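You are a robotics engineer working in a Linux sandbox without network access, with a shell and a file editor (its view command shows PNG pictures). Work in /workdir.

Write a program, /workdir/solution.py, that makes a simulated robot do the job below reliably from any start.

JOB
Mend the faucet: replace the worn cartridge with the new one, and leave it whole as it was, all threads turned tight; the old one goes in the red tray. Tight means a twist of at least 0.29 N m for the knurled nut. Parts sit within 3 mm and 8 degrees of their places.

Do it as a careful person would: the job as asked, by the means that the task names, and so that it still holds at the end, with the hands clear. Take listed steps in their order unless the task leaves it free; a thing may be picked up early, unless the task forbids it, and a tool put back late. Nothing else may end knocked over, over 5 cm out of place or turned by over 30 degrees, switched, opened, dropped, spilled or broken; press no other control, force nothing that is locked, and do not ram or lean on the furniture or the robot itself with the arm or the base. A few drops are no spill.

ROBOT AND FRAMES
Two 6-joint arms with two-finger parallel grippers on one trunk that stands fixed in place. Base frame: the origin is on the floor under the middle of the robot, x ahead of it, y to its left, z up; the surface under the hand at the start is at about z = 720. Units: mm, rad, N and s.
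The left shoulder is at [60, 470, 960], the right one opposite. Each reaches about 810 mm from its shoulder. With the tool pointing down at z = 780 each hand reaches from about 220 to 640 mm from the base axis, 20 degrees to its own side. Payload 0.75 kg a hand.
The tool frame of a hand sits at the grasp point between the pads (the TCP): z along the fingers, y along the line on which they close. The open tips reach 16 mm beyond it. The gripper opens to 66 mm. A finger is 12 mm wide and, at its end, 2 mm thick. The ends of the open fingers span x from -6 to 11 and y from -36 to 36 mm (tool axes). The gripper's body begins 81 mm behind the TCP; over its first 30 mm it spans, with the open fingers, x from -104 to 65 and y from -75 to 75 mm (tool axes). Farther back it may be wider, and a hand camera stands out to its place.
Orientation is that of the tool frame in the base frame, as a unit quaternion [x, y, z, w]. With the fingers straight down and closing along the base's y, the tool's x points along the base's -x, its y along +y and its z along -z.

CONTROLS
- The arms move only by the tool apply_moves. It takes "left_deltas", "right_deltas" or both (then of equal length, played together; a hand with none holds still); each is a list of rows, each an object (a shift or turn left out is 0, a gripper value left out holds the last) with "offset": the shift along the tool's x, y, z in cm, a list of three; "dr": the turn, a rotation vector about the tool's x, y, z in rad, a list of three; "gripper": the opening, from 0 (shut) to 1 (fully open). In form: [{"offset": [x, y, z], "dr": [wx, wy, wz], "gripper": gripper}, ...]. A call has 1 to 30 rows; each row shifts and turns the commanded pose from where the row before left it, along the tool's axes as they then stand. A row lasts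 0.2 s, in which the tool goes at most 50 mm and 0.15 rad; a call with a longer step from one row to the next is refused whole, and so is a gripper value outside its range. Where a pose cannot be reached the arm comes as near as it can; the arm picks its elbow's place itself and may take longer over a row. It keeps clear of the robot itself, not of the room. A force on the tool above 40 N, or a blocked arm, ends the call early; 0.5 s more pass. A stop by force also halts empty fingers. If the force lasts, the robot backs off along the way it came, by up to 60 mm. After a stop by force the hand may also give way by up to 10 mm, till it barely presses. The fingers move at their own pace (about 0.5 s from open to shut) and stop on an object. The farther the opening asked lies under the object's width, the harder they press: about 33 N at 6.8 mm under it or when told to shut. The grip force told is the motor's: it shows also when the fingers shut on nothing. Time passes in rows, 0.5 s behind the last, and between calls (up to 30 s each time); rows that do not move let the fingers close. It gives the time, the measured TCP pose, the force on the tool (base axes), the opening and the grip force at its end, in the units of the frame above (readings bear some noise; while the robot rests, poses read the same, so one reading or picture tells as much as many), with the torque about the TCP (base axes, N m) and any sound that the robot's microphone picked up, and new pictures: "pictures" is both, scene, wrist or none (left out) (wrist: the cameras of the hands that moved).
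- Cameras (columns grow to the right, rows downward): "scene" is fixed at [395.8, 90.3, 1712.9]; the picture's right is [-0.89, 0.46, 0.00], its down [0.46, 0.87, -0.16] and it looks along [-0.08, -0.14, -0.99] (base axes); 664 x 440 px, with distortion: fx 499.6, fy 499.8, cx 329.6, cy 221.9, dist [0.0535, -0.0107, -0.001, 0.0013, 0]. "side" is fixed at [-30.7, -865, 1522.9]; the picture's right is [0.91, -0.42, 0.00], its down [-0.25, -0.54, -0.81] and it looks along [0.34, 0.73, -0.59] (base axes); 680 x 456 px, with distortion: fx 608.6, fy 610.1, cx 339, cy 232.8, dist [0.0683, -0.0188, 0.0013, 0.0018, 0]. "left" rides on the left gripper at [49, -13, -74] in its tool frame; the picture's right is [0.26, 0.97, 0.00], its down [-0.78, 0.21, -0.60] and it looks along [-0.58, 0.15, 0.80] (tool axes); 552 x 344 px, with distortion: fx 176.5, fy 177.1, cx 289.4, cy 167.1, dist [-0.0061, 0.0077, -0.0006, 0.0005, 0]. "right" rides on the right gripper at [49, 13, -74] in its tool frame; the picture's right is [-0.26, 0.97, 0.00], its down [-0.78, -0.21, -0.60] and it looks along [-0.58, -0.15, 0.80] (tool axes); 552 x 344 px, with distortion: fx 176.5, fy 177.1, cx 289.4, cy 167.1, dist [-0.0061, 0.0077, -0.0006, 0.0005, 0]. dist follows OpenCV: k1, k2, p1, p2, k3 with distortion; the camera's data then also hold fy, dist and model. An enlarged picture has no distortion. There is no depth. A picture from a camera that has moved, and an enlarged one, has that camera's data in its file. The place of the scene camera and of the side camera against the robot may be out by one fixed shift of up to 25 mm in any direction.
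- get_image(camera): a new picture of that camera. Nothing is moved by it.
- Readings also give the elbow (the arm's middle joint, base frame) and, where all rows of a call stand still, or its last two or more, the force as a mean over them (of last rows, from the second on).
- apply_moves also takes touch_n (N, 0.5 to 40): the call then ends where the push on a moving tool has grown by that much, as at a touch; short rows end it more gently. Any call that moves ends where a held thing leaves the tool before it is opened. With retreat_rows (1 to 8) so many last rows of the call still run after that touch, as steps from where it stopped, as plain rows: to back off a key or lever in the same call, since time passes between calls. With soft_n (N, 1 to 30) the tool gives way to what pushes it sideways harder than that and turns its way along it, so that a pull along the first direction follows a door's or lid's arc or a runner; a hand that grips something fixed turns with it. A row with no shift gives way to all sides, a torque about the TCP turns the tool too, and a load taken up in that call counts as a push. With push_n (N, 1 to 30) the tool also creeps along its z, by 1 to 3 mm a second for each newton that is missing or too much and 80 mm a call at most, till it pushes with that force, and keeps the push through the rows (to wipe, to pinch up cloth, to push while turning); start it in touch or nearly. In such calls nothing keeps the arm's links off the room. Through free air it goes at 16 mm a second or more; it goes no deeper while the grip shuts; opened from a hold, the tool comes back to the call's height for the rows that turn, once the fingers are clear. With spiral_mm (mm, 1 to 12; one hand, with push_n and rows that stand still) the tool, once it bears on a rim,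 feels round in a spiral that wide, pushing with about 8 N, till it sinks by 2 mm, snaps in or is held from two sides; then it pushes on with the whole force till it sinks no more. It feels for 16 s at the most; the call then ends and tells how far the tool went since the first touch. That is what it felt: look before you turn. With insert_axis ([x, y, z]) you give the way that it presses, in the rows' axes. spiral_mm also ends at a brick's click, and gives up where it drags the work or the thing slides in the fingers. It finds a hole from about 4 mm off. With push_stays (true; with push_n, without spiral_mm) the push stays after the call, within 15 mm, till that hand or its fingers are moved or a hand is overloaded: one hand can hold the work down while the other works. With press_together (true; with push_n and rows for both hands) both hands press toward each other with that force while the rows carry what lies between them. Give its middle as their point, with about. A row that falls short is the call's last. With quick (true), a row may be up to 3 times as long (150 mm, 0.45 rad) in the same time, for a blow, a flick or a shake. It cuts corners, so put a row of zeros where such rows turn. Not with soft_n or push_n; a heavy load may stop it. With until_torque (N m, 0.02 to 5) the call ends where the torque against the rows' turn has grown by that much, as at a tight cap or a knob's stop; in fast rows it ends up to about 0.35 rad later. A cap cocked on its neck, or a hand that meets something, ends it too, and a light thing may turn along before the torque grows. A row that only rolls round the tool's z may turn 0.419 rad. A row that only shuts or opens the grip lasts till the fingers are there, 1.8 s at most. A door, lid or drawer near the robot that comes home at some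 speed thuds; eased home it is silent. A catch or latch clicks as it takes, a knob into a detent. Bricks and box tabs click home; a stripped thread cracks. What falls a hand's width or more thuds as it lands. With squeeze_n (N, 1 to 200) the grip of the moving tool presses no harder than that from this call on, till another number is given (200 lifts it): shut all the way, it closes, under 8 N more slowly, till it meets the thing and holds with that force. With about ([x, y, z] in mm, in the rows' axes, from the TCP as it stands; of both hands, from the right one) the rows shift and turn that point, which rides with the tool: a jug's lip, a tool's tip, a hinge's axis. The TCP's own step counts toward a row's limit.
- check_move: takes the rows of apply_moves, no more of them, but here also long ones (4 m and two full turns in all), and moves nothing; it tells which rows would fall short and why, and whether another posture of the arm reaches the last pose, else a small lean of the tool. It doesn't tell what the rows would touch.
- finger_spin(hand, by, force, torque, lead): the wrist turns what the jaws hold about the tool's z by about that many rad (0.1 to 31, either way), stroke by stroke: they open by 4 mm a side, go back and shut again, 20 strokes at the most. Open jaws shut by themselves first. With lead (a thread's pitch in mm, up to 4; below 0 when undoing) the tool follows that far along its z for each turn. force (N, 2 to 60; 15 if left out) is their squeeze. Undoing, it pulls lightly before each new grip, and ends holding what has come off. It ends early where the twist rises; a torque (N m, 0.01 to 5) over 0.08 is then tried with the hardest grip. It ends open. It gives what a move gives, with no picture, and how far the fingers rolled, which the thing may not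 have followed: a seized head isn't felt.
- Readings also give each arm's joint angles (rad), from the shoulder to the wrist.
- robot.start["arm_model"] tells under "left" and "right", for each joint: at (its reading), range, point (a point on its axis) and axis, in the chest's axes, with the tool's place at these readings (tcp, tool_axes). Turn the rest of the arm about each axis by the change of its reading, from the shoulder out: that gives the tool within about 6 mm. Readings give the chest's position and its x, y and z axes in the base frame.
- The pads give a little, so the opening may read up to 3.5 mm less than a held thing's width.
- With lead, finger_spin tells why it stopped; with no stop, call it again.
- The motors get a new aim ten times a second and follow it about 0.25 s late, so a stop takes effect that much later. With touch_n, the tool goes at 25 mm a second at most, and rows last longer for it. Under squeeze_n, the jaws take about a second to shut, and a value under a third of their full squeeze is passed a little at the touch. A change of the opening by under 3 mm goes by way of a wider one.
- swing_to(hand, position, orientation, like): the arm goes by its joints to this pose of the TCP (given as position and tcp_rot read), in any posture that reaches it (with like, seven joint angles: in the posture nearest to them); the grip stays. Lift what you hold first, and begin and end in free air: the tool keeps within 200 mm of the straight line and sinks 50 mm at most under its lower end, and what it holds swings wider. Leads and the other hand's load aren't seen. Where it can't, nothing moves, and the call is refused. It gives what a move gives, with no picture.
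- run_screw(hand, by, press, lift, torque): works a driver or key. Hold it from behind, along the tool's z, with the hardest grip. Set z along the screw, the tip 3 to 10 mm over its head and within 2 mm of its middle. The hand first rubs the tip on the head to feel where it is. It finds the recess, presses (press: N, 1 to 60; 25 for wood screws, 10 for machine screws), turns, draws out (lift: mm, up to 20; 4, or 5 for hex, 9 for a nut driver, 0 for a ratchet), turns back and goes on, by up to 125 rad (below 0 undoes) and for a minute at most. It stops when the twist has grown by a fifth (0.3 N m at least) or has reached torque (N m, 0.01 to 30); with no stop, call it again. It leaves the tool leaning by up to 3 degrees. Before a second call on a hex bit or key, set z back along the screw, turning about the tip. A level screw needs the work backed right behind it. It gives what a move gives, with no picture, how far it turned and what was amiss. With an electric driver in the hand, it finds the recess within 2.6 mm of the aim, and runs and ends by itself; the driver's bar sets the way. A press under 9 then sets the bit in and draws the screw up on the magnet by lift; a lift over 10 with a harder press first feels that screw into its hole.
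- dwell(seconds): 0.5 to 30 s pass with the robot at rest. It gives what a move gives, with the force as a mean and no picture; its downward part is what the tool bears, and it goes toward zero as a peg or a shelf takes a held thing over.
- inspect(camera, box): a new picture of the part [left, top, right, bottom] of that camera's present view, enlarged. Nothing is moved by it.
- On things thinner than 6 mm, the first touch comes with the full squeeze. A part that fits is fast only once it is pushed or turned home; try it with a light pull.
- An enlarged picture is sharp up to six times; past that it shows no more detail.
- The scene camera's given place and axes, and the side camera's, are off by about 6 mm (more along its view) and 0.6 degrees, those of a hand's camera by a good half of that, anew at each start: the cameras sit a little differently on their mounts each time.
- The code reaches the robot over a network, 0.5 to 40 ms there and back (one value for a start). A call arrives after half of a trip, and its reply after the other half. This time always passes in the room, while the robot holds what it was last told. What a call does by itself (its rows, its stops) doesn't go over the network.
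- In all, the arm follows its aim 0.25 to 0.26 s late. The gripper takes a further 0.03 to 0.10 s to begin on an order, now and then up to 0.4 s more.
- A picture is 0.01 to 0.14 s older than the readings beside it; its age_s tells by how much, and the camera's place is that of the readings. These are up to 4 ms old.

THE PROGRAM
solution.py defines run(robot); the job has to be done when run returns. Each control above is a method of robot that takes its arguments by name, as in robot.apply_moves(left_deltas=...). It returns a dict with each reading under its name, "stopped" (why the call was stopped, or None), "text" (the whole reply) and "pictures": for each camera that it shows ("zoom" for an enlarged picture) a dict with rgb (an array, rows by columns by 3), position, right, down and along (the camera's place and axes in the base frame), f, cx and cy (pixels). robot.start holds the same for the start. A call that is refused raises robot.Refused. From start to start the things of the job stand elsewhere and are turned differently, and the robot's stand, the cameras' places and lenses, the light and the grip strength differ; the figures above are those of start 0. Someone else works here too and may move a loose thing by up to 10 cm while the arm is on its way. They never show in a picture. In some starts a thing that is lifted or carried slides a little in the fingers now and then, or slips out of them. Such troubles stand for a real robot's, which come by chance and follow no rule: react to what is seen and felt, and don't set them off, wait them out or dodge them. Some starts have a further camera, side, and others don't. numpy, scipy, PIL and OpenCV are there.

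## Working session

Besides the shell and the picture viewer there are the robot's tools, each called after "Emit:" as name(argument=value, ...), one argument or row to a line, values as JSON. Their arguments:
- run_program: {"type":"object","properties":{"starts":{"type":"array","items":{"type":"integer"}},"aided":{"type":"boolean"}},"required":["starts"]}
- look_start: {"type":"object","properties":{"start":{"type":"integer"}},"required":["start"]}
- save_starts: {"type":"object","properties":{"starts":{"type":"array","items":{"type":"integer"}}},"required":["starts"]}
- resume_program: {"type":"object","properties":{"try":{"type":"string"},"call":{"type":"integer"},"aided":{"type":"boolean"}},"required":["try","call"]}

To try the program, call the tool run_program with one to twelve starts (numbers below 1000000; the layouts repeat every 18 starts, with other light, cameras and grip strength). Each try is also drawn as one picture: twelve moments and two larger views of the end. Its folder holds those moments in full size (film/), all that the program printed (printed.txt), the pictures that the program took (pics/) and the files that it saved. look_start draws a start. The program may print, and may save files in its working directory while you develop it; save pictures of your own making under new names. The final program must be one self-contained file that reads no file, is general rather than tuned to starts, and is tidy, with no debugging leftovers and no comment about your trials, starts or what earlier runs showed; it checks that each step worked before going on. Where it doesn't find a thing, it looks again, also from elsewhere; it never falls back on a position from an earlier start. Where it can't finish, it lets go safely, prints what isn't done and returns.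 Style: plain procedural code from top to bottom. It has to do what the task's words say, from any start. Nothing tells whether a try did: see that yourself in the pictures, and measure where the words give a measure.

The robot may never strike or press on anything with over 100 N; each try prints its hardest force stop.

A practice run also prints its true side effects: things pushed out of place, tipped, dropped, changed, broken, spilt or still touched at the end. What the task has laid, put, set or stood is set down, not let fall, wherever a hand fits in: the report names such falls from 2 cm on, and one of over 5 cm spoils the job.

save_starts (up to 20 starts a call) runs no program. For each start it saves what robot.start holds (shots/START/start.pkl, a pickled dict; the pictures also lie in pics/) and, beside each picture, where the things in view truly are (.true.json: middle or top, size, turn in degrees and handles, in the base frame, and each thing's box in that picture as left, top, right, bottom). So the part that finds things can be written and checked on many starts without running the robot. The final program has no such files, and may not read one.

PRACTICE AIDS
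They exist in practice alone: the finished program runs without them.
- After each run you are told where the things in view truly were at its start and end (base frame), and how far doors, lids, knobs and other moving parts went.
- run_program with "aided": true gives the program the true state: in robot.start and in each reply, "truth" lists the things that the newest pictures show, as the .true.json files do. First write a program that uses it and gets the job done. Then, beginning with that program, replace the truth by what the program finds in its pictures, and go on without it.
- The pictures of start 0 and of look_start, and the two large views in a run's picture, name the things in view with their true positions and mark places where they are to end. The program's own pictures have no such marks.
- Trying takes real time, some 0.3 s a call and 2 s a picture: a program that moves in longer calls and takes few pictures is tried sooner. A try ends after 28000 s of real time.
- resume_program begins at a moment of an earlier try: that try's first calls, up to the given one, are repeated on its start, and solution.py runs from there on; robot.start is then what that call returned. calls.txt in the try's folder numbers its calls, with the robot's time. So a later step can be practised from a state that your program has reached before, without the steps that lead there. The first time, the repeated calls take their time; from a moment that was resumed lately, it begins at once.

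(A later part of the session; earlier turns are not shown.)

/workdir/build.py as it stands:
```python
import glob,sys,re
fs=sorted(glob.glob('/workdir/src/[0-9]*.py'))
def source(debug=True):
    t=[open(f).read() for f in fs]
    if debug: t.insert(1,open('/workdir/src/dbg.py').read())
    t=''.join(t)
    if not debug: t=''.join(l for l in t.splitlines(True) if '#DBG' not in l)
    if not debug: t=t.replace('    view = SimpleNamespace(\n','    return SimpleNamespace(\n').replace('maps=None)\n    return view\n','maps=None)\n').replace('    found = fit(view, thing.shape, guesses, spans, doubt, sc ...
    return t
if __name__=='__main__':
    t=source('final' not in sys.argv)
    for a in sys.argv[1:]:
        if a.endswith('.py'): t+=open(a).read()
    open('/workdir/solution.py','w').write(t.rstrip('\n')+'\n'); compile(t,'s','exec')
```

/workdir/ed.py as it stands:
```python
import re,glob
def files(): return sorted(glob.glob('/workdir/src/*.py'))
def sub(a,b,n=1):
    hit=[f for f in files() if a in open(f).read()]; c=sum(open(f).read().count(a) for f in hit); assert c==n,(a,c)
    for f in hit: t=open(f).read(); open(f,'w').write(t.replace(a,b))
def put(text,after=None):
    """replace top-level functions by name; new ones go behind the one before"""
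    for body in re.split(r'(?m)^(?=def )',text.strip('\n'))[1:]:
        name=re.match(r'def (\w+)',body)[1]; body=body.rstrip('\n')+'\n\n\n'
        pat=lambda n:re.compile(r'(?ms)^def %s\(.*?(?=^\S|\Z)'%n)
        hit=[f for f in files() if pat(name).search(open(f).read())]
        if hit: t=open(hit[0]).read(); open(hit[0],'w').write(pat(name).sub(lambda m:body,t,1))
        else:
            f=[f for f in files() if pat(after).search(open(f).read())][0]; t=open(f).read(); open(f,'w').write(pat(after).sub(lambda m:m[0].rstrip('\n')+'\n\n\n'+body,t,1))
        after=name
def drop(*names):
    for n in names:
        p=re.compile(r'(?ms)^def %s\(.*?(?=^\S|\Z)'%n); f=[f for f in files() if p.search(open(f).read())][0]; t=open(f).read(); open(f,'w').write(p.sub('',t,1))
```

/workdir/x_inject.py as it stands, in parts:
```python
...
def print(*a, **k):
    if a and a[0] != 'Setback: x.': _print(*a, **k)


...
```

Emit:
run_program(
  starts=[112,113,114,115,116,117,118,119,120,121,122,123],
)

```text
start 112: the program crashed; ended at 18 s after 20 calls; force stops 0; side effects: none; picture: runs/034_start112/film.png
truly, at the start (base frame, mm): new cartridge middle [386.0, -237.0, 758.0], turned -1.0 degrees; faucet handle middle [445.0, -52.0, 862.0], turned -90.0 degrees; dome cover middle [445.0, -86.0, 826.0], turned -90.0 degrees; scrap top [315.0, 272.0, 724.0], turned -86.0 degrees; red tray middle [315.0, 272.0, 728.0], turned -86.0 degrees; spare faucet middle [445.0, -30.0, 770.0], turned -90.0 degrees; faucet leaflet middle [651.0, 72.0, 853.0], turned -90.0 degrees
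truly, at the end (base frame, mm): new cartridge middle [386.0, -237.0, 758.0], turned -1.0 degrees; faucet handle middle [445.0, -52.0, 862.0], turned -90.0 degrees; dome cover middle [445.0, -86.0, 826.0], turned -90.0 degrees; scrap top [315.0, 272.0, 724.0], turned -86.0 degrees; spare faucet middle [445.0, -30.0, 770.0], turned -90.0 degrees; red tray middle [315.0, 272.0, 728.0], turned -86.0 degrees; faucet leaflet middle [651.0, 72.0, 853.0], turned -90.0 degrees; white tray middle [537.0, -347.0, 728.0], turned -113.0 degrees; side rail middle [440.0, 561.0, 742.0], turned 0.0 degrees; side rail middle [440.0, 615.0, 742.0], turned 0.0 degrees
Traceback (most recent call last):
  File "solution.py", line 1617, in run
    while steps and persist(*steps[0][1:]):
                    ~~~~~~~^^^^^^^^^^^^^^^
  File "solution.py", line 1594, in persist
    step(*arguments)
    ~~~~^^^^^^^^^^^^
  File "solution.py", line 1562, in take_stock
    if not search(plate_coloured, 12, 130 * 150, study_faucet):
           ~~~~~~^^^^^^^^^^^^^^^^^^^^^^^^^^^^^^^^^^^^^^^^^^^^^
  File "solution.py", line 862, in search
    if any(confirm(place) for place in patches(look(arm, WIDE_BOX), coloured, height, area)[:2]):
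       ~~~^^^^^^^^^^^^^^^^^^^^^^^^^^^^^^^^^^^^^^^^^^^^^^^^^^^^^^^^^^^^^^^^^^^^^^^^^^^^^^^^^^^^^^
  File "solution.py", line 862, in <genexpr>
    if any(confirm(place) for place in patches(look(arm, WIDE_BOX), coloured, height, area)[:2]):
           ~~~~~~~^^^^^^^
  File "solution.py", line 848, in study_faucet
    found = sight_faucet(view, place, yaw, max(10, 40 - 14 * sum(each[0].arm is arm for each in sightings)))
  File "solution.py", line 807, in sight_faucet
    shape, doubt, yaws = whole_faucet(), [30, 30, 30, 0.05, 0.05, 0.1], [yaw]
                         ~~~~~~~~~~~~^^
  File "solution.py", line 791, in whole_faucet
    return sum([placed(part.shape, part.seat) for part in bot.stack[-2:]], bot.faucet.shape)
                ~~~~~~^^^^^^^^^^^^^^^^^^^^^^^
  File "solution.py", line 432, in placed
    return [piece(carry(pose, part.corners), part.look) for part in shape]
                                             ^^^^^^^^^
AttributeError: 'types.SimpleNamespace' object has no attribute 'look'

start 113: the program crashed; ended at 19 s after 20 calls; force stops 0; side effects: none; picture: runs/034_start113/film.png
truly, at the start (base frame, mm): new cartridge middle [450.0, -217.0, 758.0], turned 179.0 degrees; faucet handle middle [445.0, -52.0, 862.0], turned -90.0 degrees; dome cover middle [445.0, -86.0, 826.0], turned -90.0 degrees; scrap top [399.0, 251.0, 724.0], turned -80.0 degrees; spare faucet middle [445.0, -30.0, 770.0], turned -90.0 degrees; red tray middle [399.0, 251.0, 728.0], turned -80.0 degrees; white tray middle [514.0, -357.0, 728.0], turned -56.0 degrees; faucet leaflet middle [645.0, 21.0, 853.0], turned -85.0 degrees
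truly, at the end (base frame, mm): new cartridge middle [450.0, -217.0, 758.0], turned 179.0 degrees; faucet handle middle [445.0, -52.0, 862.0], turned -90.0 degrees; dome cover middle [445.0, -86.0, 826.0], turned -90.0 degrees; scrap top [399.0, 251.0, 724.0], turned -80.0 degrees; spare faucet middle [445.0, -30.0, 770.0], turned -90.0 degrees; faucet leaflet middle [645.0, 21.0, 853.0], turned -85.0 degrees; red tray middle [399.0, 251.0, 728.0], turned -80.0 degrees; white tray middle [514.0, -357.0, 728.0], turned -56.0 degrees; side rail middle [440.0, 561.0, 742.0], turned 0.0 degrees
Traceback (most recent call last):
  File "solution.py", line 1617, in run
    while steps and persist(*steps[0][1:]):
                    ~~~~~~~^^^^^^^^^^^^^^^
  File "solution.py", line 1594, in persist
    step(*arguments)
    ~~~~^^^^^^^^^^^^
  File "solution.py", line 1562, in take_stock
    if not search(plate_coloured, 12, 130 * 150, study_faucet):
           ~~~~~~^^^^^^^^^^^^^^^^^^^^^^^^^^^^^^^^^^^^^^^^^^^^^
  File "solution.py", line 862, in search
    if any(confirm(place) for place in patches(look(arm, WIDE_BOX), coloured, height, area)[:2]):
       ~~~^^^^^^^^^^^^^^^^^^^^^^^^^^^^^^^^^^^^^^^^^^^^^^^^^^^^^^^^^^^^^^^^^^^^^^^^^^^^^^^^^^^^^^
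  File "solution.py", line 862, in <genexpr>
    if any(confirm(place) for place in patches(look(arm, WIDE_BOX), coloured, height, area)[:2]):
           ~~~~~~~^^^^^^^
  File "solution.py", line 848, in study_faucet
    found = sight_faucet(view, place, yaw, max(10, 40 - 14 * sum(each[0].arm is arm for each in sightings)))
  File "solution.py", line 807, in sight_faucet
    shape, doubt, yaws = whole_faucet(), [30, 30, 30, 0.05, 0.05, 0.1], [yaw]
                         ~~~~~~~~~~~~^^
  File "solution.py", line 791, in whole_faucet
    return sum([placed(part.shape, part.seat) for part in bot.stack[-2:]], bot.faucet.shape)
                ~~~~~~^^^^^^^^^^^^^^^^^^^^^^^
  File "solution.py", line 432, in placed
    return [piece(carry(pose, part.corners), part.look) for part in shape]
                                             ^^^^^^^^^
AttributeError: 'types.SimpleNamespace' object has no attribute 'look'

start 114: the program crashed; ended at 18 s after 20 calls; force stops 0; side effects: none; picture: runs/034_start114/film.png
truly, at the start (base frame, mm): new cartridge middle [447.0, -296.0, 758.0], turned -102.0 degrees; faucet handle middle [445.0, -52.0, 862.0], turned -90.0 degrees; dome cover middle [445.0, -86.0, 826.0], turned -90.0 degrees; scrap top [405.0, 250.0, 724.0], turned -95.0 degrees; spare faucet middle [445.0, -30.0, 770.0], turned -90.0 degrees; red tray middle [405.0, 250.0, 728.0], turned -95.0 degrees; faucet leaflet middle [648.0, 87.0, 853.0], turned -94.0 degrees; white tray middle [313.0, -246.0, 728.0], turned -92.0 degrees
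truly, at the end (base frame, mm): new cartridge middle [447.0, -296.0, 758.0], turned -102.0 degrees; faucet handle middle [445.0, -52.0, 862.0], turned -90.0 degrees; dome cover middle [445.0, -86.0, 826.0], turned -90.0 degrees; scrap top [405.0, 250.0, 724.0], turned -95.0 degrees; spare faucet middle [445.0, -30.0, 770.0], turned -90.0 degrees; faucet leaflet middle [648.0, 87.0, 853.0], turned -94.0 degrees; white tray middle [313.0, -246.0, 728.0], turned -92.0 degrees; red tray middle [405.0, 250.0, 728.0], turned -95.0 degrees; side rail middle [440.0, 561.0, 742.0], turned 0.0 degrees; side rail middle [440.0, 615.0, 742.0], turned 0.0 degrees
Traceback (most recent call last):
  File "solution.py", line 1617, in run
    while steps and persist(*steps[0][1:]):
                    ~~~~~~~^^^^^^^^^^^^^^^
  File "solution.py", line 1594, in persist
    step(*arguments)
    ~~~~^^^^^^^^^^^^
  File "solution.py", line 1562, in take_stock
    if not search(plate_coloured, 12, 130 * 150, study_faucet):
           ~~~~~~^^^^^^^^^^^^^^^^^^^^^^^^^^^^^^^^^^^^^^^^^^^^^
  File "solution.py", line 862, in search
    if any(confirm(place) for place in patches(look(arm, WIDE_BOX), coloured, height, area)[:2]):
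       ~~~^^^^^^^^^^^^^^^^^^^^^^^^^^^^^^^^^^^^^^^^^^^^^^^^^^^^^^^^^^^^^^^^^^^^^^^^^^^^^^^^^^^^^^
  File "solution.py", line 862, in <genexpr>
    if any(confirm(place) for place in patches(look(arm, WIDE_BOX), coloured, height, area)[:2]):
           ~~~~~~~^^^^^^^
  File "solution.py", line 848, in study_faucet
    found = sight_faucet(view, place, yaw, max(10, 40 - 14 * sum(each[0].arm is arm for each in sightings)))
  File "solution.py", line 807, in sight_faucet
    shape, doubt, yaws = whole_faucet(), [30, 30, 30, 0.05, 0.05, 0.1], [yaw]
                         ~~~~~~~~~~~~^^
  File "solution.py", line 791, in whole_faucet
    return sum([placed(part.shape, part.seat) for part in bot.stack[-2:]], bot.faucet.shape)
                ~~~~~~^^^^^^^^^^^^^^^^^^^^^^^
  File "solution.py", line 432, in placed
    return [piece(carry(pose, part.corners), part.look) for part in shape]
                                             ^^^^^^^^^
AttributeError: 'types.SimpleNamespace' object has no attribute 'look'

start 115: the program crashed; ended at 20 s after 20 calls; force stops 0; side effects: none; picture: runs/034_start115/film.png
truly, at the start (base frame, mm): new cartridge middle [276.0, -201.0, 758.0], turned -55.0 degrees; faucet handle middle [395.0, -2.0, 862.0], turned -90.0 degrees; dome cover middle [395.0, -36.0, 826.0], turned -90.0 degrees; scrap top [346.0, 300.0, 724.0], turned -97.0 degrees; spare faucet middle [395.0, 20.0, 770.0], turned -90.0 degrees; red tray middle [346.0, 300.0, 728.0], turned -97.0 degrees; white tray middle [485.0, -327.0, 728.0], turned -56.0 degrees; faucet leaflet middle [705.0, 42.0, 853.0], turned -94.0 degrees
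truly, at the end (base frame, mm): new cartridge middle [276.0, -201.0, 758.0], turned -55.0 degrees; faucet handle middle [395.0, -2.0, 862.0], turned -90.0 degrees; dome cover middle [395.0, -36.0, 826.0], turned -90.0 degrees; scrap top [346.0, 300.0, 724.0], turned -97.0 degrees; spare faucet middle [395.0, 20.0, 770.0], turned -90.0 degrees; red tray middle [346.0, 300.0, 728.0], turned -97.0 degrees; faucet leaflet middle [705.0, 42.0, 853.0], turned -94.0 degrees; white tray middle [485.0, -327.0, 728.0], turned -56.0 degrees; side rail middle [390.0, 611.0, 742.0], turned 0.0 degrees
Traceback (most recent call last):
  File "solution.py", line 1617, in run
    while steps and persist(*steps[0][1:]):
                    ~~~~~~~^^^^^^^^^^^^^^^
  File "solution.py", line 1594, in persist
    step(*arguments)
    ~~~~^^^^^^^^^^^^
  File "solution.py", line 1562, in take_stock
    if not search(plate_coloured, 12, 130 * 150, study_faucet):
           ~~~~~~^^^^^^^^^^^^^^^^^^^^^^^^^^^^^^^^^^^^^^^^^^^^^
  File "solution.py", line 862, in search
    if any(confirm(place) for place in patches(look(arm, WIDE_BOX), coloured, height, area)[:2]):
       ~~~^^^^^^^^^^^^^^^^^^^^^^^^^^^^^^^^^^^^^^^^^^^^^^^^^^^^^^^^^^^^^^^^^^^^^^^^^^^^^^^^^^^^^^
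  File "solution.py", line 862, in <genexpr>
    if any(confirm(place) for place in patches(look(arm, WIDE_BOX), coloured, height, area)[:2]):
           ~~~~~~~^^^^^^^
  File "solution.py", line 848, in study_faucet
    found = sight_faucet(view, place, yaw, max(10, 40 - 14 * sum(each[0].arm is arm for each in sightings)))
  File "solution.py", line 807, in sight_faucet
    shape, doubt, yaws = whole_faucet(), [30, 30, 30, 0.05, 0.05, 0.1], [yaw]
                         ~~~~~~~~~~~~^^
  File "solution.py", line 791, in whole_faucet
    return sum([placed(part.shape, part.seat) for part in bot.stack[-2:]], bot.faucet.shape)
                ~~~~~~^^^^^^^^^^^^^^^^^^^^^^^
  File "solution.py", line 432, in placed
    return [piece(carry(pose, part.corners), part.look) for part in shape]
                                             ^^^^^^^^^
AttributeError: 'types.SimpleNamespace' object has no attribute 'look'

start 116: the program crashed; ended at 17 s after 20 calls; force stops 0; side effects: none; picture: runs/034_start116/film.png
truly, at the start (base frame, mm): new cartridge middle [287.0, -191.0, 758.0], turned -69.0 degrees; faucet handle middle [395.0, -102.0, 862.0], turned -90.0 degrees; dome cover middle [395.0, -136.0, 826.0], turned -90.0 degrees; scrap top [326.0, 256.0, 724.0], turned -110.0 degrees; spare faucet middle [395.0, -80.0, 770.0], turned -90.0 degrees; white tray middle [360.0, -346.0, 728.0], turned -59.0 degrees; red tray middle [326.0, 256.0, 728.0], turned -110.0 degrees; faucet leaflet middle [664.0, -62.0, 853.0], turned -107.0 degrees
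truly, at the end (base frame, mm): new cartridge middle [287.0, -191.0, 758.0], turned -69.0 degrees; faucet handle middle [395.0, -102.0, 862.0], turned -90.0 degrees; dome cover middle [395.0, -136.0, 826.0], turned -90.0 degrees; scrap top [326.0, 256.0, 724.0], turned -110.0 degrees; spare faucet middle [395.0, -80.0, 770.0], turned -90.0 degrees; red tray middle [326.0, 256.0, 728.0], turned -110.0 degrees; faucet leaflet middle [664.0, -62.0, 853.0], turned -107.0 degrees; side rail middle [390.0, 511.0, 742.0], turned 0.0 degrees; white tray middle [360.0, -346.0, 728.0], turned -59.0 degrees; side rail middle [390.0, 565.0, 742.0], turned 0.0 degrees
Traceback (most recent call last):
  File "solution.py", line 1617, in run
    while steps and persist(*steps[0][1:]):
                    ~~~~~~~^^^^^^^^^^^^^^^
  File "solution.py", line 1594, in persist
    step(*arguments)
    ~~~~^^^^^^^^^^^^
  File "solution.py", line 1562, in take_stock
    if not search(plate_coloured, 12, 130 * 150, study_faucet):
           ~~~~~~^^^^^^^^^^^^^^^^^^^^^^^^^^^^^^^^^^^^^^^^^^^^^
  File "solution.py", line 862, in search
    if any(confirm(place) for place in patches(look(arm, WIDE_BOX), coloured, height, area)[:2]):
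       ~~~^^^^^^^^^^^^^^^^^^^^^^^^^^^^^^^^^^^^^^^^^^^^^^^^^^^^^^^^^^^^^^^^^^^^^^^^^^^^^^^^^^^^^^
  File "solution.py", line 862, in <genexpr>
    if any(confirm(place) for place in patches(look(arm, WIDE_BOX), coloured, height, area)[:2]):
           ~~~~~~~^^^^^^^
  File "solution.py", line 848, in study_faucet
    found = sight_faucet(view, place, yaw, max(10, 40 - 14 * sum(each[0].arm is arm for each in sightings)))
  File "solution.py", line 807, in sight_faucet
    shape, doubt, yaws = whole_faucet(), [30, 30, 30, 0.05, 0.05, 0.1], [yaw]
                         ~~~~~~~~~~~~^^
  File "solution.py", line 791, in whole_faucet
    return sum([placed(part.shape, part.seat) for part in bot.stack[-2:]], bot.faucet.shape)
                ~~~~~~^^^^^^^^^^^^^^^^^^^^^^^
  File "solution.py", line 432, in placed
    return [piece(carry(pose, part.corners), part.look) for part in shape]
                                             ^^^^^^^^^
AttributeError: 'types.SimpleNamespace' object has no attribute 'look'

start 117: the program crashed; ended at 20 s after 20 calls; force stops 0; side effects: none; picture: runs/034_start117/film.png
truly, at the start (base frame, mm): new cartridge middle [479.0, -188.0, 758.0], turned -73.0 degrees; faucet handle middle [395.0, -2.0, 862.0], turned -90.0 degrees; dome cover middle [395.0, -36.0, 826.0], turned -90.0 degrees; scrap top [408.0, 347.0, 724.0], turned -91.0 degrees; spare faucet middle [395.0, 20.0, 770.0], turned -90.0 degrees; white tray middle [336.0, -271.0, 728.0], turned -60.0 degrees; faucet leaflet middle [647.0, -93.0, 853.0], turned -90.0 degrees; red tray middle [408.0, 347.0, 728.0], turned -91.0 degrees
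truly, at the end (base frame, mm): new cartridge middle [479.0, -188.0, 758.0], turned -73.0 degrees; faucet handle middle [395.0, -2.0, 862.0], turned -90.0 degrees; dome cover middle [395.0, -36.0, 826.0], turned -90.0 degrees; scrap top [408.0, 347.0, 724.0], turned -91.0 degrees; spare faucet middle [395.0, 20.0, 770.0], turned -90.0 degrees; faucet leaflet middle [647.0, -93.0, 853.0], turned -90.0 degrees; red tray middle [408.0, 347.0, 728.0], turned -91.0 degrees; white tray middle [336.0, -271.0, 728.0], turned -60.0 degrees; side rail middle [390.0, 611.0, 742.0], turned 0.0 degrees
Traceback (most recent call last):
  File "solution.py", line 1617, in run
    while steps and persist(*steps[0][1:]):
                    ~~~~~~~^^^^^^^^^^^^^^^
  File "solution.py", line 1594, in persist
    step(*arguments)
    ~~~~^^^^^^^^^^^^
  File "solution.py", line 1562, in take_stock
    if not search(plate_coloured, 12, 130 * 150, study_faucet):
           ~~~~~~^^^^^^^^^^^^^^^^^^^^^^^^^^^^^^^^^^^^^^^^^^^^^
  File "solution.py", line 862, in search
    if any(confirm(place) for place in patches(look(arm, WIDE_BOX), coloured, height, area)[:2]):
       ~~~^^^^^^^^^^^^^^^^^^^^^^^^^^^^^^^^^^^^^^^^^^^^^^^^^^^^^^^^^^^^^^^^^^^^^^^^^^^^^^^^^^^^^^
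  File "solution.py", line 862, in <genexpr>
    if any(confirm(place) for place in patches(look(arm, WIDE_BOX), coloured, height, area)[:2]):
           ~~~~~~~^^^^^^^
  File "solution.py", line 848, in study_faucet
    found = sight_faucet(view, place, yaw, max(10, 40 - 14 * sum(each[0].arm is arm for each in sightings)))
  File "solution.py", line 807, in sight_faucet
    shape, doubt, yaws = whole_faucet(), [30, 30, 30, 0.05, 0.05, 0.1], [yaw]
                         ~~~~~~~~~~~~^^
  File "solution.py", line 791, in whole_faucet
    return sum([placed(part.shape, part.seat) for part in bot.stack[-2:]], bot.faucet.shape)
                ~~~~~~^^^^^^^^^^^^^^^^^^^^^^^
  File "solution.py", line 432, in placed
    return [piece(carry(pose, part.corners), part.look) for part in shape]
                                             ^^^^^^^^^
AttributeError: 'types.SimpleNamespace' object has no attribute 'look'

start 118: the program crashed; ended at 17 s after 20 calls; force stops 0; side effects: none; picture: runs/034_start118/film.png
truly, at the start (base frame, mm): new cartridge middle [461.0, -184.0, 758.0], turned -14.0 degrees; faucet handle middle [395.0, -2.0, 862.0], turned -90.0 degrees; dome cover middle [395.0, -36.0, 826.0], turned -90.0 degrees; scrap top [329.0, 324.0, 724.0], turned -124.0 degrees; spare faucet middle [395.0, 20.0, 770.0], turned -90.0 degrees; white tray middle [502.0, -319.0, 728.0], turned -69.0 degrees; red tray middle [329.0, 324.0, 728.0], turned -124.0 degrees; faucet leaflet middle [651.0, 103.0, 853.0], turned -94.0 degrees
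truly, at the end (base frame, mm): new cartridge middle [461.0, -184.0, 758.0], turned -14.0 degrees; faucet handle middle [395.0, -2.0, 862.0], turned -90.0 degrees; dome cover middle [395.0, -36.0, 826.0], turned -90.0 degrees; scrap top [329.0, 324.0, 724.0], turned -124.0 degrees; spare faucet middle [395.0, 20.0, 770.0], turned -90.0 degrees; red tray middle [329.0, 324.0, 728.0], turned -124.0 degrees; faucet leaflet middle [651.0, 103.0, 853.0], turned -94.0 degrees; white tray middle [502.0, -319.0, 728.0], turned -69.0 degrees; side rail middle [390.0, 611.0, 742.0], turned 0.0 degrees
Traceback (most recent call last):
  File "solution.py", line 1617, in run
    while steps and persist(*steps[0][1:]):
                    ~~~~~~~^^^^^^^^^^^^^^^
  File "solution.py", line 1594, in persist
    step(*arguments)
    ~~~~^^^^^^^^^^^^
  File "solution.py", line 1562, in take_stock
    if not search(plate_coloured, 12, 130 * 150, study_faucet):
           ~~~~~~^^^^^^^^^^^^^^^^^^^^^^^^^^^^^^^^^^^^^^^^^^^^^
  File "solution.py", line 862, in search
    if any(confirm(place) for place in patches(look(arm, WIDE_BOX), coloured, height, area)[:2]):
       ~~~^^^^^^^^^^^^^^^^^^^^^^^^^^^^^^^^^^^^^^^^^^^^^^^^^^^^^^^^^^^^^^^^^^^^^^^^^^^^^^^^^^^^^^
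  File "solution.py", line 862, in <genexpr>
    if any(confirm(place) for place in patches(look(arm, WIDE_BOX), coloured, height, area)[:2]):
           ~~~~~~~^^^^^^^
  File "solution.py", line 848, in study_faucet
    found = sight_faucet(view, place, yaw, max(10, 40 - 14 * sum(each[0].arm is arm for each in sightings)))
  File "solution.py", line 807, in sight_faucet
    shape, doubt, yaws = whole_faucet(), [30, 30, 30, 0.05, 0.05, 0.1], [yaw]
                         ~~~~~~~~~~~~^^
  File "solution.py", line 791, in whole_faucet
    return sum([placed(part.shape, part.seat) for part in bot.stack[-2:]], bot.faucet.shape)
                ~~~~~~^^^^^^^^^^^^^^^^^^^^^^^
  File "solution.py", line 432, in placed
    return [piece(carry(pose, part.corners), part.look) for part in shape]
                                             ^^^^^^^^^
AttributeError: 'types.SimpleNamespace' object has no attribute 'look'

start 119: the program crashed; ended at 18 s after 20 calls; force stops 0; side effects: none; picture: runs/034_start119/film.png
truly, at the start (base frame, mm): new cartridge middle [556.0, -274.0, 758.0], turned 89.0 degrees; faucet handle middle [495.0, -52.0, 862.0], turned -90.0 degrees; dome cover middle [495.0, -86.0, 826.0], turned -90.0 degrees; scrap top [517.0, 275.0, 724.0], turned -84.0 degrees; spare faucet middle [495.0, -30.0, 770.0], turned -90.0 degrees; red tray middle [517.0, 275.0, 728.0], turned -84.0 degrees; white tray middle [402.0, -369.0, 728.0], turned -80.0 degrees
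truly, at the end (base frame, mm): new cartridge middle [556.0, -274.0, 758.0], turned 89.0 degrees; faucet handle middle [495.0, -52.0, 862.0], turned -90.0 degrees; dome cover middle [495.0, -86.0, 826.0], turned -90.0 degrees; scrap top [517.0, 275.0, 724.0], turned -84.0 degrees; spare faucet middle [495.0, -30.0, 770.0], turned -90.0 degrees; red tray middle [517.0, 275.0, 728.0], turned -84.0 degrees; faucet leaflet middle [765.0, 20.0, 853.0], turned -82.0 degrees; white tray middle [402.0, -369.0, 728.0], turned -80.0 degrees; side rail middle [490.0, 561.0, 742.0], turned 0.0 degrees
Traceback (most recent call last):
  File "solution.py", line 1617, in run
    while steps and persist(*steps[0][1:]):
                    ~~~~~~~^^^^^^^^^^^^^^^
  File "solution.py", line 1594, in persist
    step(*arguments)
    ~~~~^^^^^^^^^^^^
  File "solution.py", line 1562, in take_stock
    if not search(plate_coloured, 12, 130 * 150, study_faucet):
           ~~~~~~^^^^^^^^^^^^^^^^^^^^^^^^^^^^^^^^^^^^^^^^^^^^^
  File "solution.py", line 862, in search
    if any(confirm(place) for place in patches(look(arm, WIDE_BOX), coloured, height, area)[:2]):
       ~~~^^^^^^^^^^^^^^^^^^^^^^^^^^^^^^^^^^^^^^^^^^^^^^^^^^^^^^^^^^^^^^^^^^^^^^^^^^^^^^^^^^^^^^
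  File "solution.py", line 862, in <genexpr>
    if any(confirm(place) for place in patches(look(arm, WIDE_BOX), coloured, height, area)[:2]):
           ~~~~~~~^^^^^^^
  File "solution.py", line 848, in study_faucet
    found = sight_faucet(view, place, yaw, max(10, 40 - 14 * sum(each[0].arm is arm for each in sightings)))
  File "solution.py", line 807, in sight_faucet
    shape, doubt, yaws = whole_faucet(), [30, 30, 30, 0.05, 0.05, 0.1], [yaw]
                         ~~~~~~~~~~~~^^
  File "solution.py", line 791, in whole_faucet
    return sum([placed(part.shape, part.seat) for part in bot.stack[-2:]], bot.faucet.shape)
                ~~~~~~^^^^^^^^^^^^^^^^^^^^^^^
  File "solution.py", line 432, in placed
    return [piece(carry(pose, part.corners), part.look) for part in shape]
                                             ^^^^^^^^^
AttributeError: 'types.SimpleNamespace' object has no attribute 'look'

start 120: the program crashed; ended at 20 s after 20 calls; force stops 0; side effects: none; picture: runs/034_start120/film.png
truly, at the start (base frame, mm): new cartridge middle [293.0, -103.0, 758.0], turned 161.0 degrees; faucet handle middle [445.0, 98.0, 862.0], turned -90.0 degrees; dome cover middle [445.0, 64.0, 826.0], turned -90.0 degrees; scrap top [486.0, 369.0, 724.0], turned -86.0 degrees; spare faucet middle [445.0, 120.0, 770.0], turned -90.0 degrees; red tray middle [486.0, 369.0, 728.0], turned -86.0 degrees; faucet leaflet middle [704.0, 201.0, 853.0], turned -86.0 degrees; white tray middle [472.0, -179.0, 728.0], turned -87.0 degrees
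truly, at the end (base frame, mm): new cartridge middle [293.0, -103.0, 758.0], turned 161.0 degrees; faucet handle middle [445.0, 98.0, 862.0], turned -90.0 degrees; dome cover middle [445.0, 64.0, 826.0], turned -90.0 degrees; scrap top [486.0, 369.0, 724.0], turned -86.0 degrees; spare faucet middle [445.0, 120.0, 770.0], turned -90.0 degrees; tea packet middle [430.0, -490.0, 731.0], turned -82.0 degrees; faucet leaflet middle [704.0, 201.0, 853.0], turned -86.0 degrees; white tray middle [472.0, -179.0, 728.0], turned -87.0 degrees; red tray middle [486.0, 369.0, 728.0], turned -86.0 degrees; chocolate packet middle [540.0, -510.0, 728.0], turned -95.0 degrees; green welcome box left inner wall middle [326.0, -587.0, 721.0], turned to 0.0 degrees (shut 90.0, open 0.0)
truly, parts that move: green welcome box left inner wall turns from 90 (shut) to 0 (open) degrees: 0 at the start, 0 to 0 on the way, 0 at the end
Traceback (most recent call last):
  File "solution.py", line 1617, in run
    while steps and persist(*steps[0][1:]):
                    ~~~~~~~^^^^^^^^^^^^^^^
  File "solution.py", line 1594, in persist
    step(*arguments)
    ~~~~^^^^^^^^^^^^
  File "solution.py", line 1562, in take_stock
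    if not search(plate_coloured, 12, 130 * 150, study_faucet):
           ~~~~~~^^^^^^^^^^^^^^^^^^^^^^^^^^^^^^^^^^^^^^^^^^^^^
  File "solution.py", line 862, in search
    if any(confirm(place) for place in patches(look(arm, WIDE_BOX), coloured, height, area)[:2]):
       ~~~^^^^^^^^^^^^^^^^^^^^^^^^^^^^^^^^^^^^^^^^^^^^^^^^^^^^^^^^^^^^^^^^^^^^^^^^^^^^^^^^^^^^^^
  File "solution.py", line 862, in <genexpr>
    if any(confirm(place) for place in patches(look(arm, WIDE_BOX), coloured, height, area)[:2]):
           ~~~~~~~^^^^^^^
  File "solution.py", line 848, in study_faucet
    found = sight_faucet(view, place, yaw, max(10, 40 - 14 * sum(each[0].arm is arm for each in sightings)))
  File "solution.py", line 807, in sight_faucet
    shape, doubt, yaws = whole_faucet(), [30, 30, 30, 0.05, 0.05, 0.1], [yaw]
                         ~~~~~~~~~~~~^^
  File "solution.py", line 791, in whole_faucet
    return sum([placed(part.shape, part.seat) for part in bot.stack[-2:]], bot.faucet.shape)
                ~~~~~~^^^^^^^^^^^^^^^^^^^^^^^
  File "solution.py", line 432, in placed
    return [piece(carry(pose, part.corners), part.look) for part in shape]
                                             ^^^^^^^^^
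AttributeError: 'types.SimpleNamespace' object has no attribute 'look'

start 121: the program crashed; ended at 18 s after 20 calls; force stops 0; side effects: none; picture: runs/034_start121/film.png
truly, at the start (base frame, mm): new cartridge middle [488.0, -235.0, 758.0], turned 176.0 degrees; faucet handle middle [445.0, -52.0, 862.0], turned -90.0 degrees; dome cover middle [445.0, -86.0, 826.0], turned -90.0 degrees; scrap top [476.0, 283.0, 724.0], turned -90.0 degrees; spare faucet middle [445.0, -30.0, 770.0], turned -90.0 degrees; white tray middle [344.0, -338.0, 728.0], turned -100.0 degrees; red tray middle [476.0, 283.0, 728.0], turned -90.0 degrees
truly, at the end (base frame, mm): new cartridge middle [488.0, -235.0, 758.0], turned 176.0 degrees; faucet handle middle [445.0, -52.0, 862.0], turned -90.0 degrees; dome cover middle [445.0, -86.0, 826.0], turned -90.0 degrees; scrap top [476.0, 283.0, 724.0], turned -90.0 degrees; spare faucet middle [445.0, -30.0, 770.0], turned -90.0 degrees; red tray middle [476.0, 283.0, 728.0], turned -90.0 degrees; faucet leaflet middle [723.0, 54.0, 853.0], turned -78.0 degrees; white tray middle [344.0, -338.0, 728.0], turned -100.0 degrees; side rail middle [440.0, 561.0, 742.0], turned 0.0 degrees; side rail middle [440.0, 615.0, 742.0], turned 0.0 degrees
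Traceback (most recent call last):
  File "solution.py", line 1617, in run
    while steps and persist(*steps[0][1:]):
                    ~~~~~~~^^^^^^^^^^^^^^^
  File "solution.py", line 1594, in persist
    step(*arguments)
    ~~~~^^^^^^^^^^^^
  File "solution.py", line 1562, in take_stock
    if not search(plate_coloured, 12, 130 * 150, study_faucet):
           ~~~~~~^^^^^^^^^^^^^^^^^^^^^^^^^^^^^^^^^^^^^^^^^^^^^
  File "solution.py", line 862, in search
    if any(confirm(place) for place in patches(look(arm, WIDE_BOX), coloured, height, area)[:2]):
       ~~~^^^^^^^^^^^^^^^^^^^^^^^^^^^^^^^^^^^^^^^^^^^^^^^^^^^^^^^^^^^^^^^^^^^^^^^^^^^^^^^^^^^^^^
  File "solution.py", line 862, in <genexpr>
    if any(confirm(place) for place in patches(look(arm, WIDE_BOX), coloured, height, area)[:2]):
           ~~~~~~~^^^^^^^
  File "solution.py", line 848, in study_faucet
    found = sight_faucet(view, place, yaw, max(10, 40 - 14 * sum(each[0].arm is arm for each in sightings)))
  File "solution.py", line 807, in sight_faucet
    shape, doubt, yaws = whole_faucet(), [30, 30, 30, 0.05, 0.05, 0.1], [yaw]
                         ~~~~~~~~~~~~^^
  File "solution.py", line 791, in whole_faucet
    return sum([placed(part.shape, part.seat) for part in bot.stack[-2:]], bot.faucet.shape)
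                ~~~~~~^^^^^^^^^^^^^^^^^^^^^^^
  File "solution.py", line 432, in placed
    return [piece(carry(pose, part.corners), part.look) for part in shape]
                                             ^^^^^^^^^
AttributeError: 'types.SimpleNamespace' object has no attribute 'look'

start 122: the program crashed; ended at 20 s after 20 calls; force stops 0; side effects: none; picture: runs/034_start122/film.png
truly, at the start (base frame, mm): new cartridge middle [336.0, -223.0, 758.0], turned 16.0 degrees; faucet handle middle [395.0, -52.0, 862.0], turned -90.0 degrees; dome cover middle [395.0, -86.0, 826.0], turned -90.0 degrees; scrap top [316.0, 200.0, 724.0], turned -94.0 degrees; red tray middle [316.0, 200.0, 728.0], turned -94.0 degrees; spare faucet middle [395.0, -30.0, 770.0], turned -90.0 degrees; white tray middle [437.0, -386.0, 728.0], turned -89.0 degrees; faucet leaflet middle [697.0, -29.0, 853.0], turned -87.0 degrees
truly, at the end (base frame, mm): new cartridge middle [336.0, -223.0, 758.0], turned 16.0 degrees; faucet handle middle [395.0, -52.0, 862.0], turned -90.0 degrees; dome cover middle [395.0, -86.0, 826.0], turned -90.0 degrees; scrap top [316.0, 200.0, 724.0], turned -94.0 degrees; spare faucet middle [395.0, -30.0, 770.0], turned -90.0 degrees; red tray middle [316.0, 200.0, 728.0], turned -94.0 degrees; faucet leaflet middle [697.0, -29.0, 853.0], turned -87.0 degrees; side rail middle [390.0, 561.0, 742.0], turned 0.0 degrees; white tray middle [437.0, -386.0, 728.0], turned -89.0 degrees; side rail middle [390.0, 615.0, 742.0], turned 0.0 degrees
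Traceback (most recent call last):
  File "solution.py", line 1617, in run
    while steps and persist(*steps[0][1:]):
                    ~~~~~~~^^^^^^^^^^^^^^^
  File "solution.py", line 1594, in persist
    step(*arguments)
    ~~~~^^^^^^^^^^^^
  File "solution.py", line 1562, in take_stock
    if not search(plate_coloured, 12, 130 * 150, study_faucet):
           ~~~~~~^^^^^^^^^^^^^^^^^^^^^^^^^^^^^^^^^^^^^^^^^^^^^
  File "solution.py", line 862, in search
    if any(confirm(place) for place in patches(look(arm, WIDE_BOX), coloured, height, area)[:2]):
       ~~~^^^^^^^^^^^^^^^^^^^^^^^^^^^^^^^^^^^^^^^^^^^^^^^^^^^^^^^^^^^^^^^^^^^^^^^^^^^^^^^^^^^^^^
  File "solution.py", line 862, in <genexpr>
    if any(confirm(place) for place in patches(look(arm, WIDE_BOX), coloured, height, area)[:2]):
           ~~~~~~~^^^^^^^
  File "solution.py", line 848, in study_faucet
    found = sight_faucet(view, place, yaw, max(10, 40 - 14 * sum(each[0].arm is arm for each in sightings)))
  File "solution.py", line 807, in sight_faucet
    shape, doubt, yaws = whole_faucet(), [30, 30, 30, 0.05, 0.05, 0.1], [yaw]
                         ~~~~~~~~~~~~^^
  File "solution.py", line 791, in whole_faucet
    return sum([placed(part.shape, part.seat) for part in bot.stack[-2:]], bot.faucet.shape)
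                ~~~~~~^^^^^^^^^^^^^^^^^^^^^^^
  File "solution.py", line 432, in placed
    return [piece(carry(pose, part.corners), part.look) for part in shape]
                                             ^^^^^^^^^
AttributeError: 'types.SimpleNamespace' object has no attribute 'look'

start 123: the program crashed; ended at 18 s after 20 calls; force stops 0; side effects: none; picture: runs/034_start123/film.png
truly, at the start (base frame, mm): new cartridge middle [307.0, -203.0, 758.0], turned -90.0 degrees; faucet handle middle [445.0, -52.0, 862.0], turned -90.0 degrees; dome cover middle [445.0, -86.0, 826.0], turned -90.0 degrees; scrap top [347.0, 288.0, 724.0], turned -88.0 degrees; spare faucet middle [445.0, -30.0, 770.0], turned -90.0 degrees; red tray middle [347.0, 288.0, 728.0], turned -88.0 degrees
truly, at the end (base frame, mm): new cartridge middle [307.0, -203.0, 758.0], turned -90.0 degrees; faucet handle middle [445.0, -52.0, 862.0], turned -90.0 degrees; dome cover middle [445.0, -86.0, 826.0], turned -90.0 degrees; scrap top [347.0, 288.0, 724.0], turned -88.0 degrees; spare faucet middle [445.0, -30.0, 770.0], turned -90.0 degrees; red tray middle [347.0, 288.0, 728.0], turned -88.0 degrees; white tray middle [527.0, -336.0, 728.0], turned -53.0 degrees; faucet leaflet middle [710.0, 89.0, 853.0], turned -83.0 degrees; side rail middle [440.0, 561.0, 742.0], turned 0.0 degrees
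Traceback (most recent call last):
  File "solution.py", line 1617, in run
    while steps and persist(*steps[0][1:]):
                    ~~~~~~~^^^^^^^^^^^^^^^
  File "solution.py", line 1594, in persist
    step(*arguments)
    ~~~~^^^^^^^^^^^^
  File "solution.py", line 1562, in take_stock
    if not search(plate_coloured, 12, 130 * 150, study_faucet):
           ~~~~~~^^^^^^^^^^^^^^^^^^^^^^^^^^^^^^^^^^^^^^^^^^^^^
  File "solution.py", line 862, in search
    if any(confirm(place) for place in patches(look(arm, WIDE_BOX), coloured, height, area)[:2]):
       ~~~^^^^^^^^^^^^^^^^^^^^^^^^^^^^^^^^^^^^^^^^^^^^^^^^^^^^^^^^^^^^^^^^^^^^^^^^^^^^^^^^^^^^^^
  File "solution.py", line 862, in <genexpr>
    if any(confirm(place) for place in patches(look(arm, WIDE_BOX), coloured, height, area)[:2]):
           ~~~~~~~^^^^^^^
  File "solution.py", line 848, in study_faucet
    found = sight_faucet(view, place, yaw, max(10, 40 - 14 * sum(each[0].arm is arm for each in sightings)))
  File "solution.py", line 807, in sight_faucet
    shape, doubt, yaws = whole_faucet(), [30, 30, 30, 0.05, 0.05, 0.1], [yaw]
                         ~~~~~~~~~~~~^^
  File "solution.py", line 791, in whole_faucet
    return sum([placed(part.shape, part.seat) for part in bot.stack[-2:]], bot.faucet.shape)
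                ~~~~~~^^^^^^^^^^^^^^^^^^^^^^^
  File "solution.py", line 432, in placed
    return [piece(carry(pose, part.corners), part.look) for part in shape]
                                             ^^^^^^^^^
AttributeError: 'types.SimpleNamespace' object has no attribute 'look'
```

```bash
cd /workdir && python3 - <<'EOF'
from ed import *
sub('part.corners), part.look)','part.corners), part.kind)')
EOF
python3 build.py final && cat >> lint.py <<'EOF'
import numpy as np, cv2
from scipy import ndimage
from scipy.spatial.transform import Rotation
known=set(dir(np))|set(dir(np.ndarray))|set(dir(cv2))|set(dir(ndimage))|set(dir(Rotation))|set(dir(list))|set(dir(str))|set(dir(np.linalg))
print('fields read but never set',attrs-kw-known)
EOF
python3 lint.py; cat old/src6/[0-9]*.py | grep -v '#DBG' > /tmp/old.py; git diff --no-index --word-diff=plain -U0 /tmp/old.py solution.py | grep -v '^@@' | cut -c1-200 | grep -o '\[-[^]]*-\]{+[^}]*+}' | sort | uniq -c | sort -rn | head -70; cp solution.py final_a.py
```

```text
unused top: ['run']
red_coloured unused {'wood'}
unused fields {None}
fields read but never set {'start', 'x', 'Refused', 'apply_moves', 'inspect', 'equations', 'swing_to'}bash: git: command not found
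```

Emit:
run_program(
  starts=[112],
)

```text
start 112: the program ran to its end; ended at 1204 s after 1042 calls; force stops 0; side effects: none; picture: runs/035_start112/film.png
truly, at the start (base frame, mm): new cartridge middle [386.0, -237.0, 758.0], turned -1.0 degrees; faucet handle middle [445.0, -52.0, 862.0], turned -90.0 degrees; dome cover middle [445.0, -86.0, 826.0], turned -90.0 degrees; scrap top [315.0, 272.0, 724.0], turned -86.0 degrees; red tray middle [315.0, 272.0, 728.0], turned -86.0 degrees; spare faucet middle [445.0, -30.0, 770.0], turned -90.0 degrees; faucet leaflet middle [651.0, 72.0, 853.0], turned -90.0 degrees
truly, at the end (base frame, mm): new cartridge middle [444.0, -86.0, 824.0], turned -90.0 degrees; faucet handle middle [445.0, -52.0, 862.0], turned -90.0 degrees; dome cover middle [445.0, -86.0, 826.0], turned -90.0 degrees; worn cartridge middle [312.0, 265.0, 762.0], turned -91.0 degrees; scrap top [315.0, 272.0, 724.0], turned -86.0 degrees; red tray middle [315.0, 272.0, 728.0], turned -86.0 degrees; white tray middle [537.0, -347.0, 728.0], turned -113.0 degrees; side rail middle [440.0, 561.0, 742.0], turned 0.0 degrees; spare faucet middle [445.0, -31.0, 770.0], turned -90.0 degrees
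truly, parts that move: green welcome box left inner wall turns from 90 (shut) to 0 (open) degrees: 0 at the start, 0 to 0 on the way, 0 at the end; green welcome box left wall top turns from 90 (shut) to 0 (open) degrees: 0 at the start, 0 to 0 on the way, 0 at the end; green welcome box left outer wall turns from 90 (shut) to 0 (open) degrees: -0 at the start, -0 to -0 on the way, -0 at the end; green welcome box left back ear turns from 90 (shut) to 0 (open) degrees: 0 at the start, 0 to 0 on the way, 0 at the end; green welcome box left front ear turns from 90 (shut) to 0 (open) degrees: -0 at the start, -0 to -0 on the way, -0 at the end; green welcome box left lid wing turns from 90 (shut) to 0 (open) degrees: 0 at the start, 0 to 0 on the way, 0 at the end; green welcome box lid turns from 90 (shut) to 0 (open) degrees: -0 at the start, -0 to -0 on the way, -0 at the end
Setback: the ring is no longer where it was.
The nut holds against 0.54 N m.
The faucet is mended and the worn cartridge is in the red tray.
```

View /workdir/runs/035_start112/film.png

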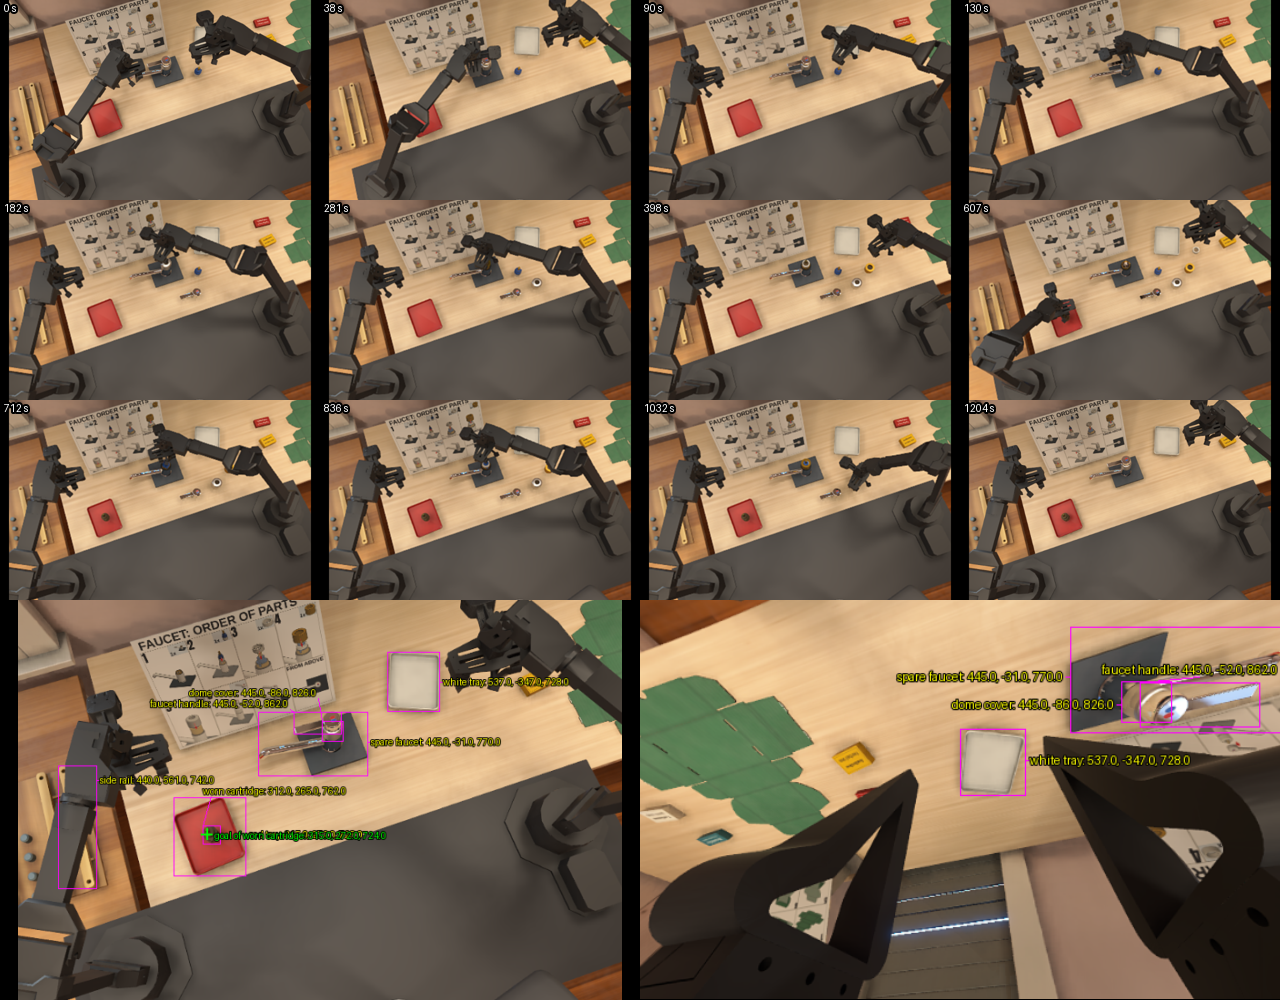

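```bash
cd /workdir && diff /tmp/old.py solution.py | grep '^>' | cut -c1-135; ls runs/035_start112 runs/035_start112/film; ls runs/035_start112/pics | wc -l
```

```text
>     climb = (pose @ foot(arm) - now)[2, 3]
>     return difference(raised(eased(arm, raised(pose, -climb), 4), climb) @ foot(arm), now)
> def nudge(arm, pose, climb):
>     """One small step that changes the height by climb and steers the rest toward the pose."""
>     wanted = [0.7 * error[0], 0.7 * error[1], climb, 0.7 * error[5]]
>     step = ways @ np.linalg.solve(jacobian[[0, 1, 2, 5]] @ ways, wanted)
>     idle = up - now if climb > 0 else now - down
>         start[1] -= np.sign(climb) * (idle - 0.003)
>     aims = np.linspace(start, start + step, int(abs(climb) / 2) + 2)
> def wiggle(arm, radius, angle):
>     """Circle and angle the wrist's aim, so that a lightly pressed part finds its way."""
>     shifts = swell * np.array([radius * np.cos(0.65 * rows), radius * np.sin(0.65 * rows), angle * np.sin(0.4 * rows)])
> # A shape is a list of convex pieces. A piece's kind tells how its colour differs from what lies
> # outside its outline. A hole shows from both ends; a piece of no kind only hides things.
> def piece(corners, kind=ANY):
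>     return SimpleNamespace(corners=corners, faces=faces, kind=kind)
> def round_piece(profile, kind=ANY):
>     return piece([(radius * np.cos(angle), radius * np.sin(angle), height)
>                   for radius, height in profile for angle in angles], kind)
> def block(xs, ys, zs, kind=ANY):
>     return piece([(x, y, z) for x in xs for y in ys for z in zs], kind)
>     return [piece(carry(pose, part.corners), part.kind) for part in shape]
>             piece([(x, y, z + half) for x in (-14, 14) for y, z in ((20, 55), (190, 85)) for half in (-16, 16)], None),
>             piece([(side * half, y, z + skin) for side in (-1, 1) for skin in (-0.8, 0.8)
>     return SimpleNamespace(
>         if part.kind is None:
>         way = np.r_[0, np.cumsum(length(sides))]
>         marks = np.arange(spacing / 2, way[-1], spacing)
>         side = np.searchsorted(way, marks) - 1
>         share = ((marks - way[side]) / length(sides)[side])[:, None]
>     places, eye, kinds = carry(pose, points), view.pose[:3, 3], np.array([part.kind or 0 for part in shape])[owners]
>     seen &= (kinds == HOLE) | ~hidden(places, eye, [(shape, pose)])
>     return SimpleNamespace(points=points[seen], normals=normals[seen], kinds=kinds[seen])
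>     """Blurred edge strength by kind, direction, row and column, at half size."""
>             for kind, contrast in enumerate(CONTRASTS):
>                     view.maps[kind, index + 8 * half] = cv2.GaussianBlur(fitting, (0, 0), 0.9)
>     found = edge_maps(view)[edge.kinds[pick], directions, cells[..., 1], cells[..., 0]]
>     fitting = (slope[:, 1:-1] * CONTRASTS[edge.kinds][:, None]).sum(-1) <= 0
>     peak = np.arange(len(pixels)), (peaks * np.exp(-0.7 * (steps[1:-1] / reach) ** 2)).argmax(1)
>     bend = np.minimum(before[peak] - 2 * here[peak] + after[peak], -1e-9)
>     offset = steps[1:-1][peak[1]] + 0.25 * np.clip((before[peak] - after[peak]) / bend, -1, 1)
>     return pixels + offset[:, None] * edge.normals, peaks[peak]
>             places = carry(pose, edge.points)
>             seen = carry(inverse(view.pose), places)
>             miss = ((targets - project(view, places)) * edge.normals).sum(1)
>             rates = np.c_[plane, np.cross(places - pose[:3, 3], plane)]
> 
> 
> def find_cameras():
>     """Take both arms to their lookouts and find each camera's place against its own fingers."""
>         axis = upright(place + UP * 100, out) @ frame(axes=turn([0, -lean, 0]))
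>         pose = axis @ downward(UP * height / np.cos(lean), yaw)
>     values = least_squares(misses, np.zeros(27), max_nfev=8).x
>     return fit(view, thing.shape, guesses, spans, doubt, screens_for(view, thing), 5)
>     marks = edge.kinds != ANY
>     pads = downward(UP * height, facing * DEG) @ frame(axes=turn([0, lean * DEG, 0]))
>     return pads @ frame((-2.5, 0, touch - part.grip))
>             final_hold = hold_at(part, facing * (facings is not ROUND), lean)
>             cost += sum(awkwardness(arm, facing_out(arm, part, goal) @ final_hold) for goal in goals)
>                 gaps = [(points @ each.faces[:, :3].T + each.faces[:, 3]).max(1).min() for each in hand]
>                 cost -= 3 * np.minimum(gaps, 0).sum()
>     bulks = [(carry(bot.faucet.pose, (0, along, 0)), size - part.grip)
>              for along, size in ((0, 125), (110, 70), (180, 70))]
>         handy = cost < HANDY * (1 + moves) and tilt_of(part.pose) < ASKEW
>         if (mover is arm and part in bot.stack) if on_top else handy:
> def take_stock():
>     """Find the faucet, the new cartridge and the free places on the table."""
>     if not search(blue_coloured, 40, 38 * 38, lambda place: sight_part(bot.new, place, 25)):
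>         comb_table(bot.new, bot.faucet.pose[:3, 3])
>     steps = [('set up the cameras', find_cameras), ('find the faucet and the new cartridge', take_stock)]
>     steps += [(f'take the {part.name} off', take_off, part) for part in covers[::-1]]
>     steps += [('put the worn cartridge in the red tray', discard, bot.worn)]
>     steps += [(f'fit the {part.name}', put_on, part) for part in [bot.new] + covers]
>     steps += [('make sure that the worn cartridge is in the red tray', check_tray, bot.worn)]
>     while steps and persist(*steps[0][1:]):
>         print('Not done: ' + '; '.join(step[0] for step in steps) + '.')
runs/035_start112:
calls.txt
film
film.png
pics
printed.txt
solution.py

runs/035_start112/film:
00_0s.png
01_38s.png
02_90s.png
03_130s.png
04_182s.png
05_281s.png
06_398s.png
07_607s.png
08_712s.png
09_836s.png
10_1032s.png
11_1204s.png
332
```

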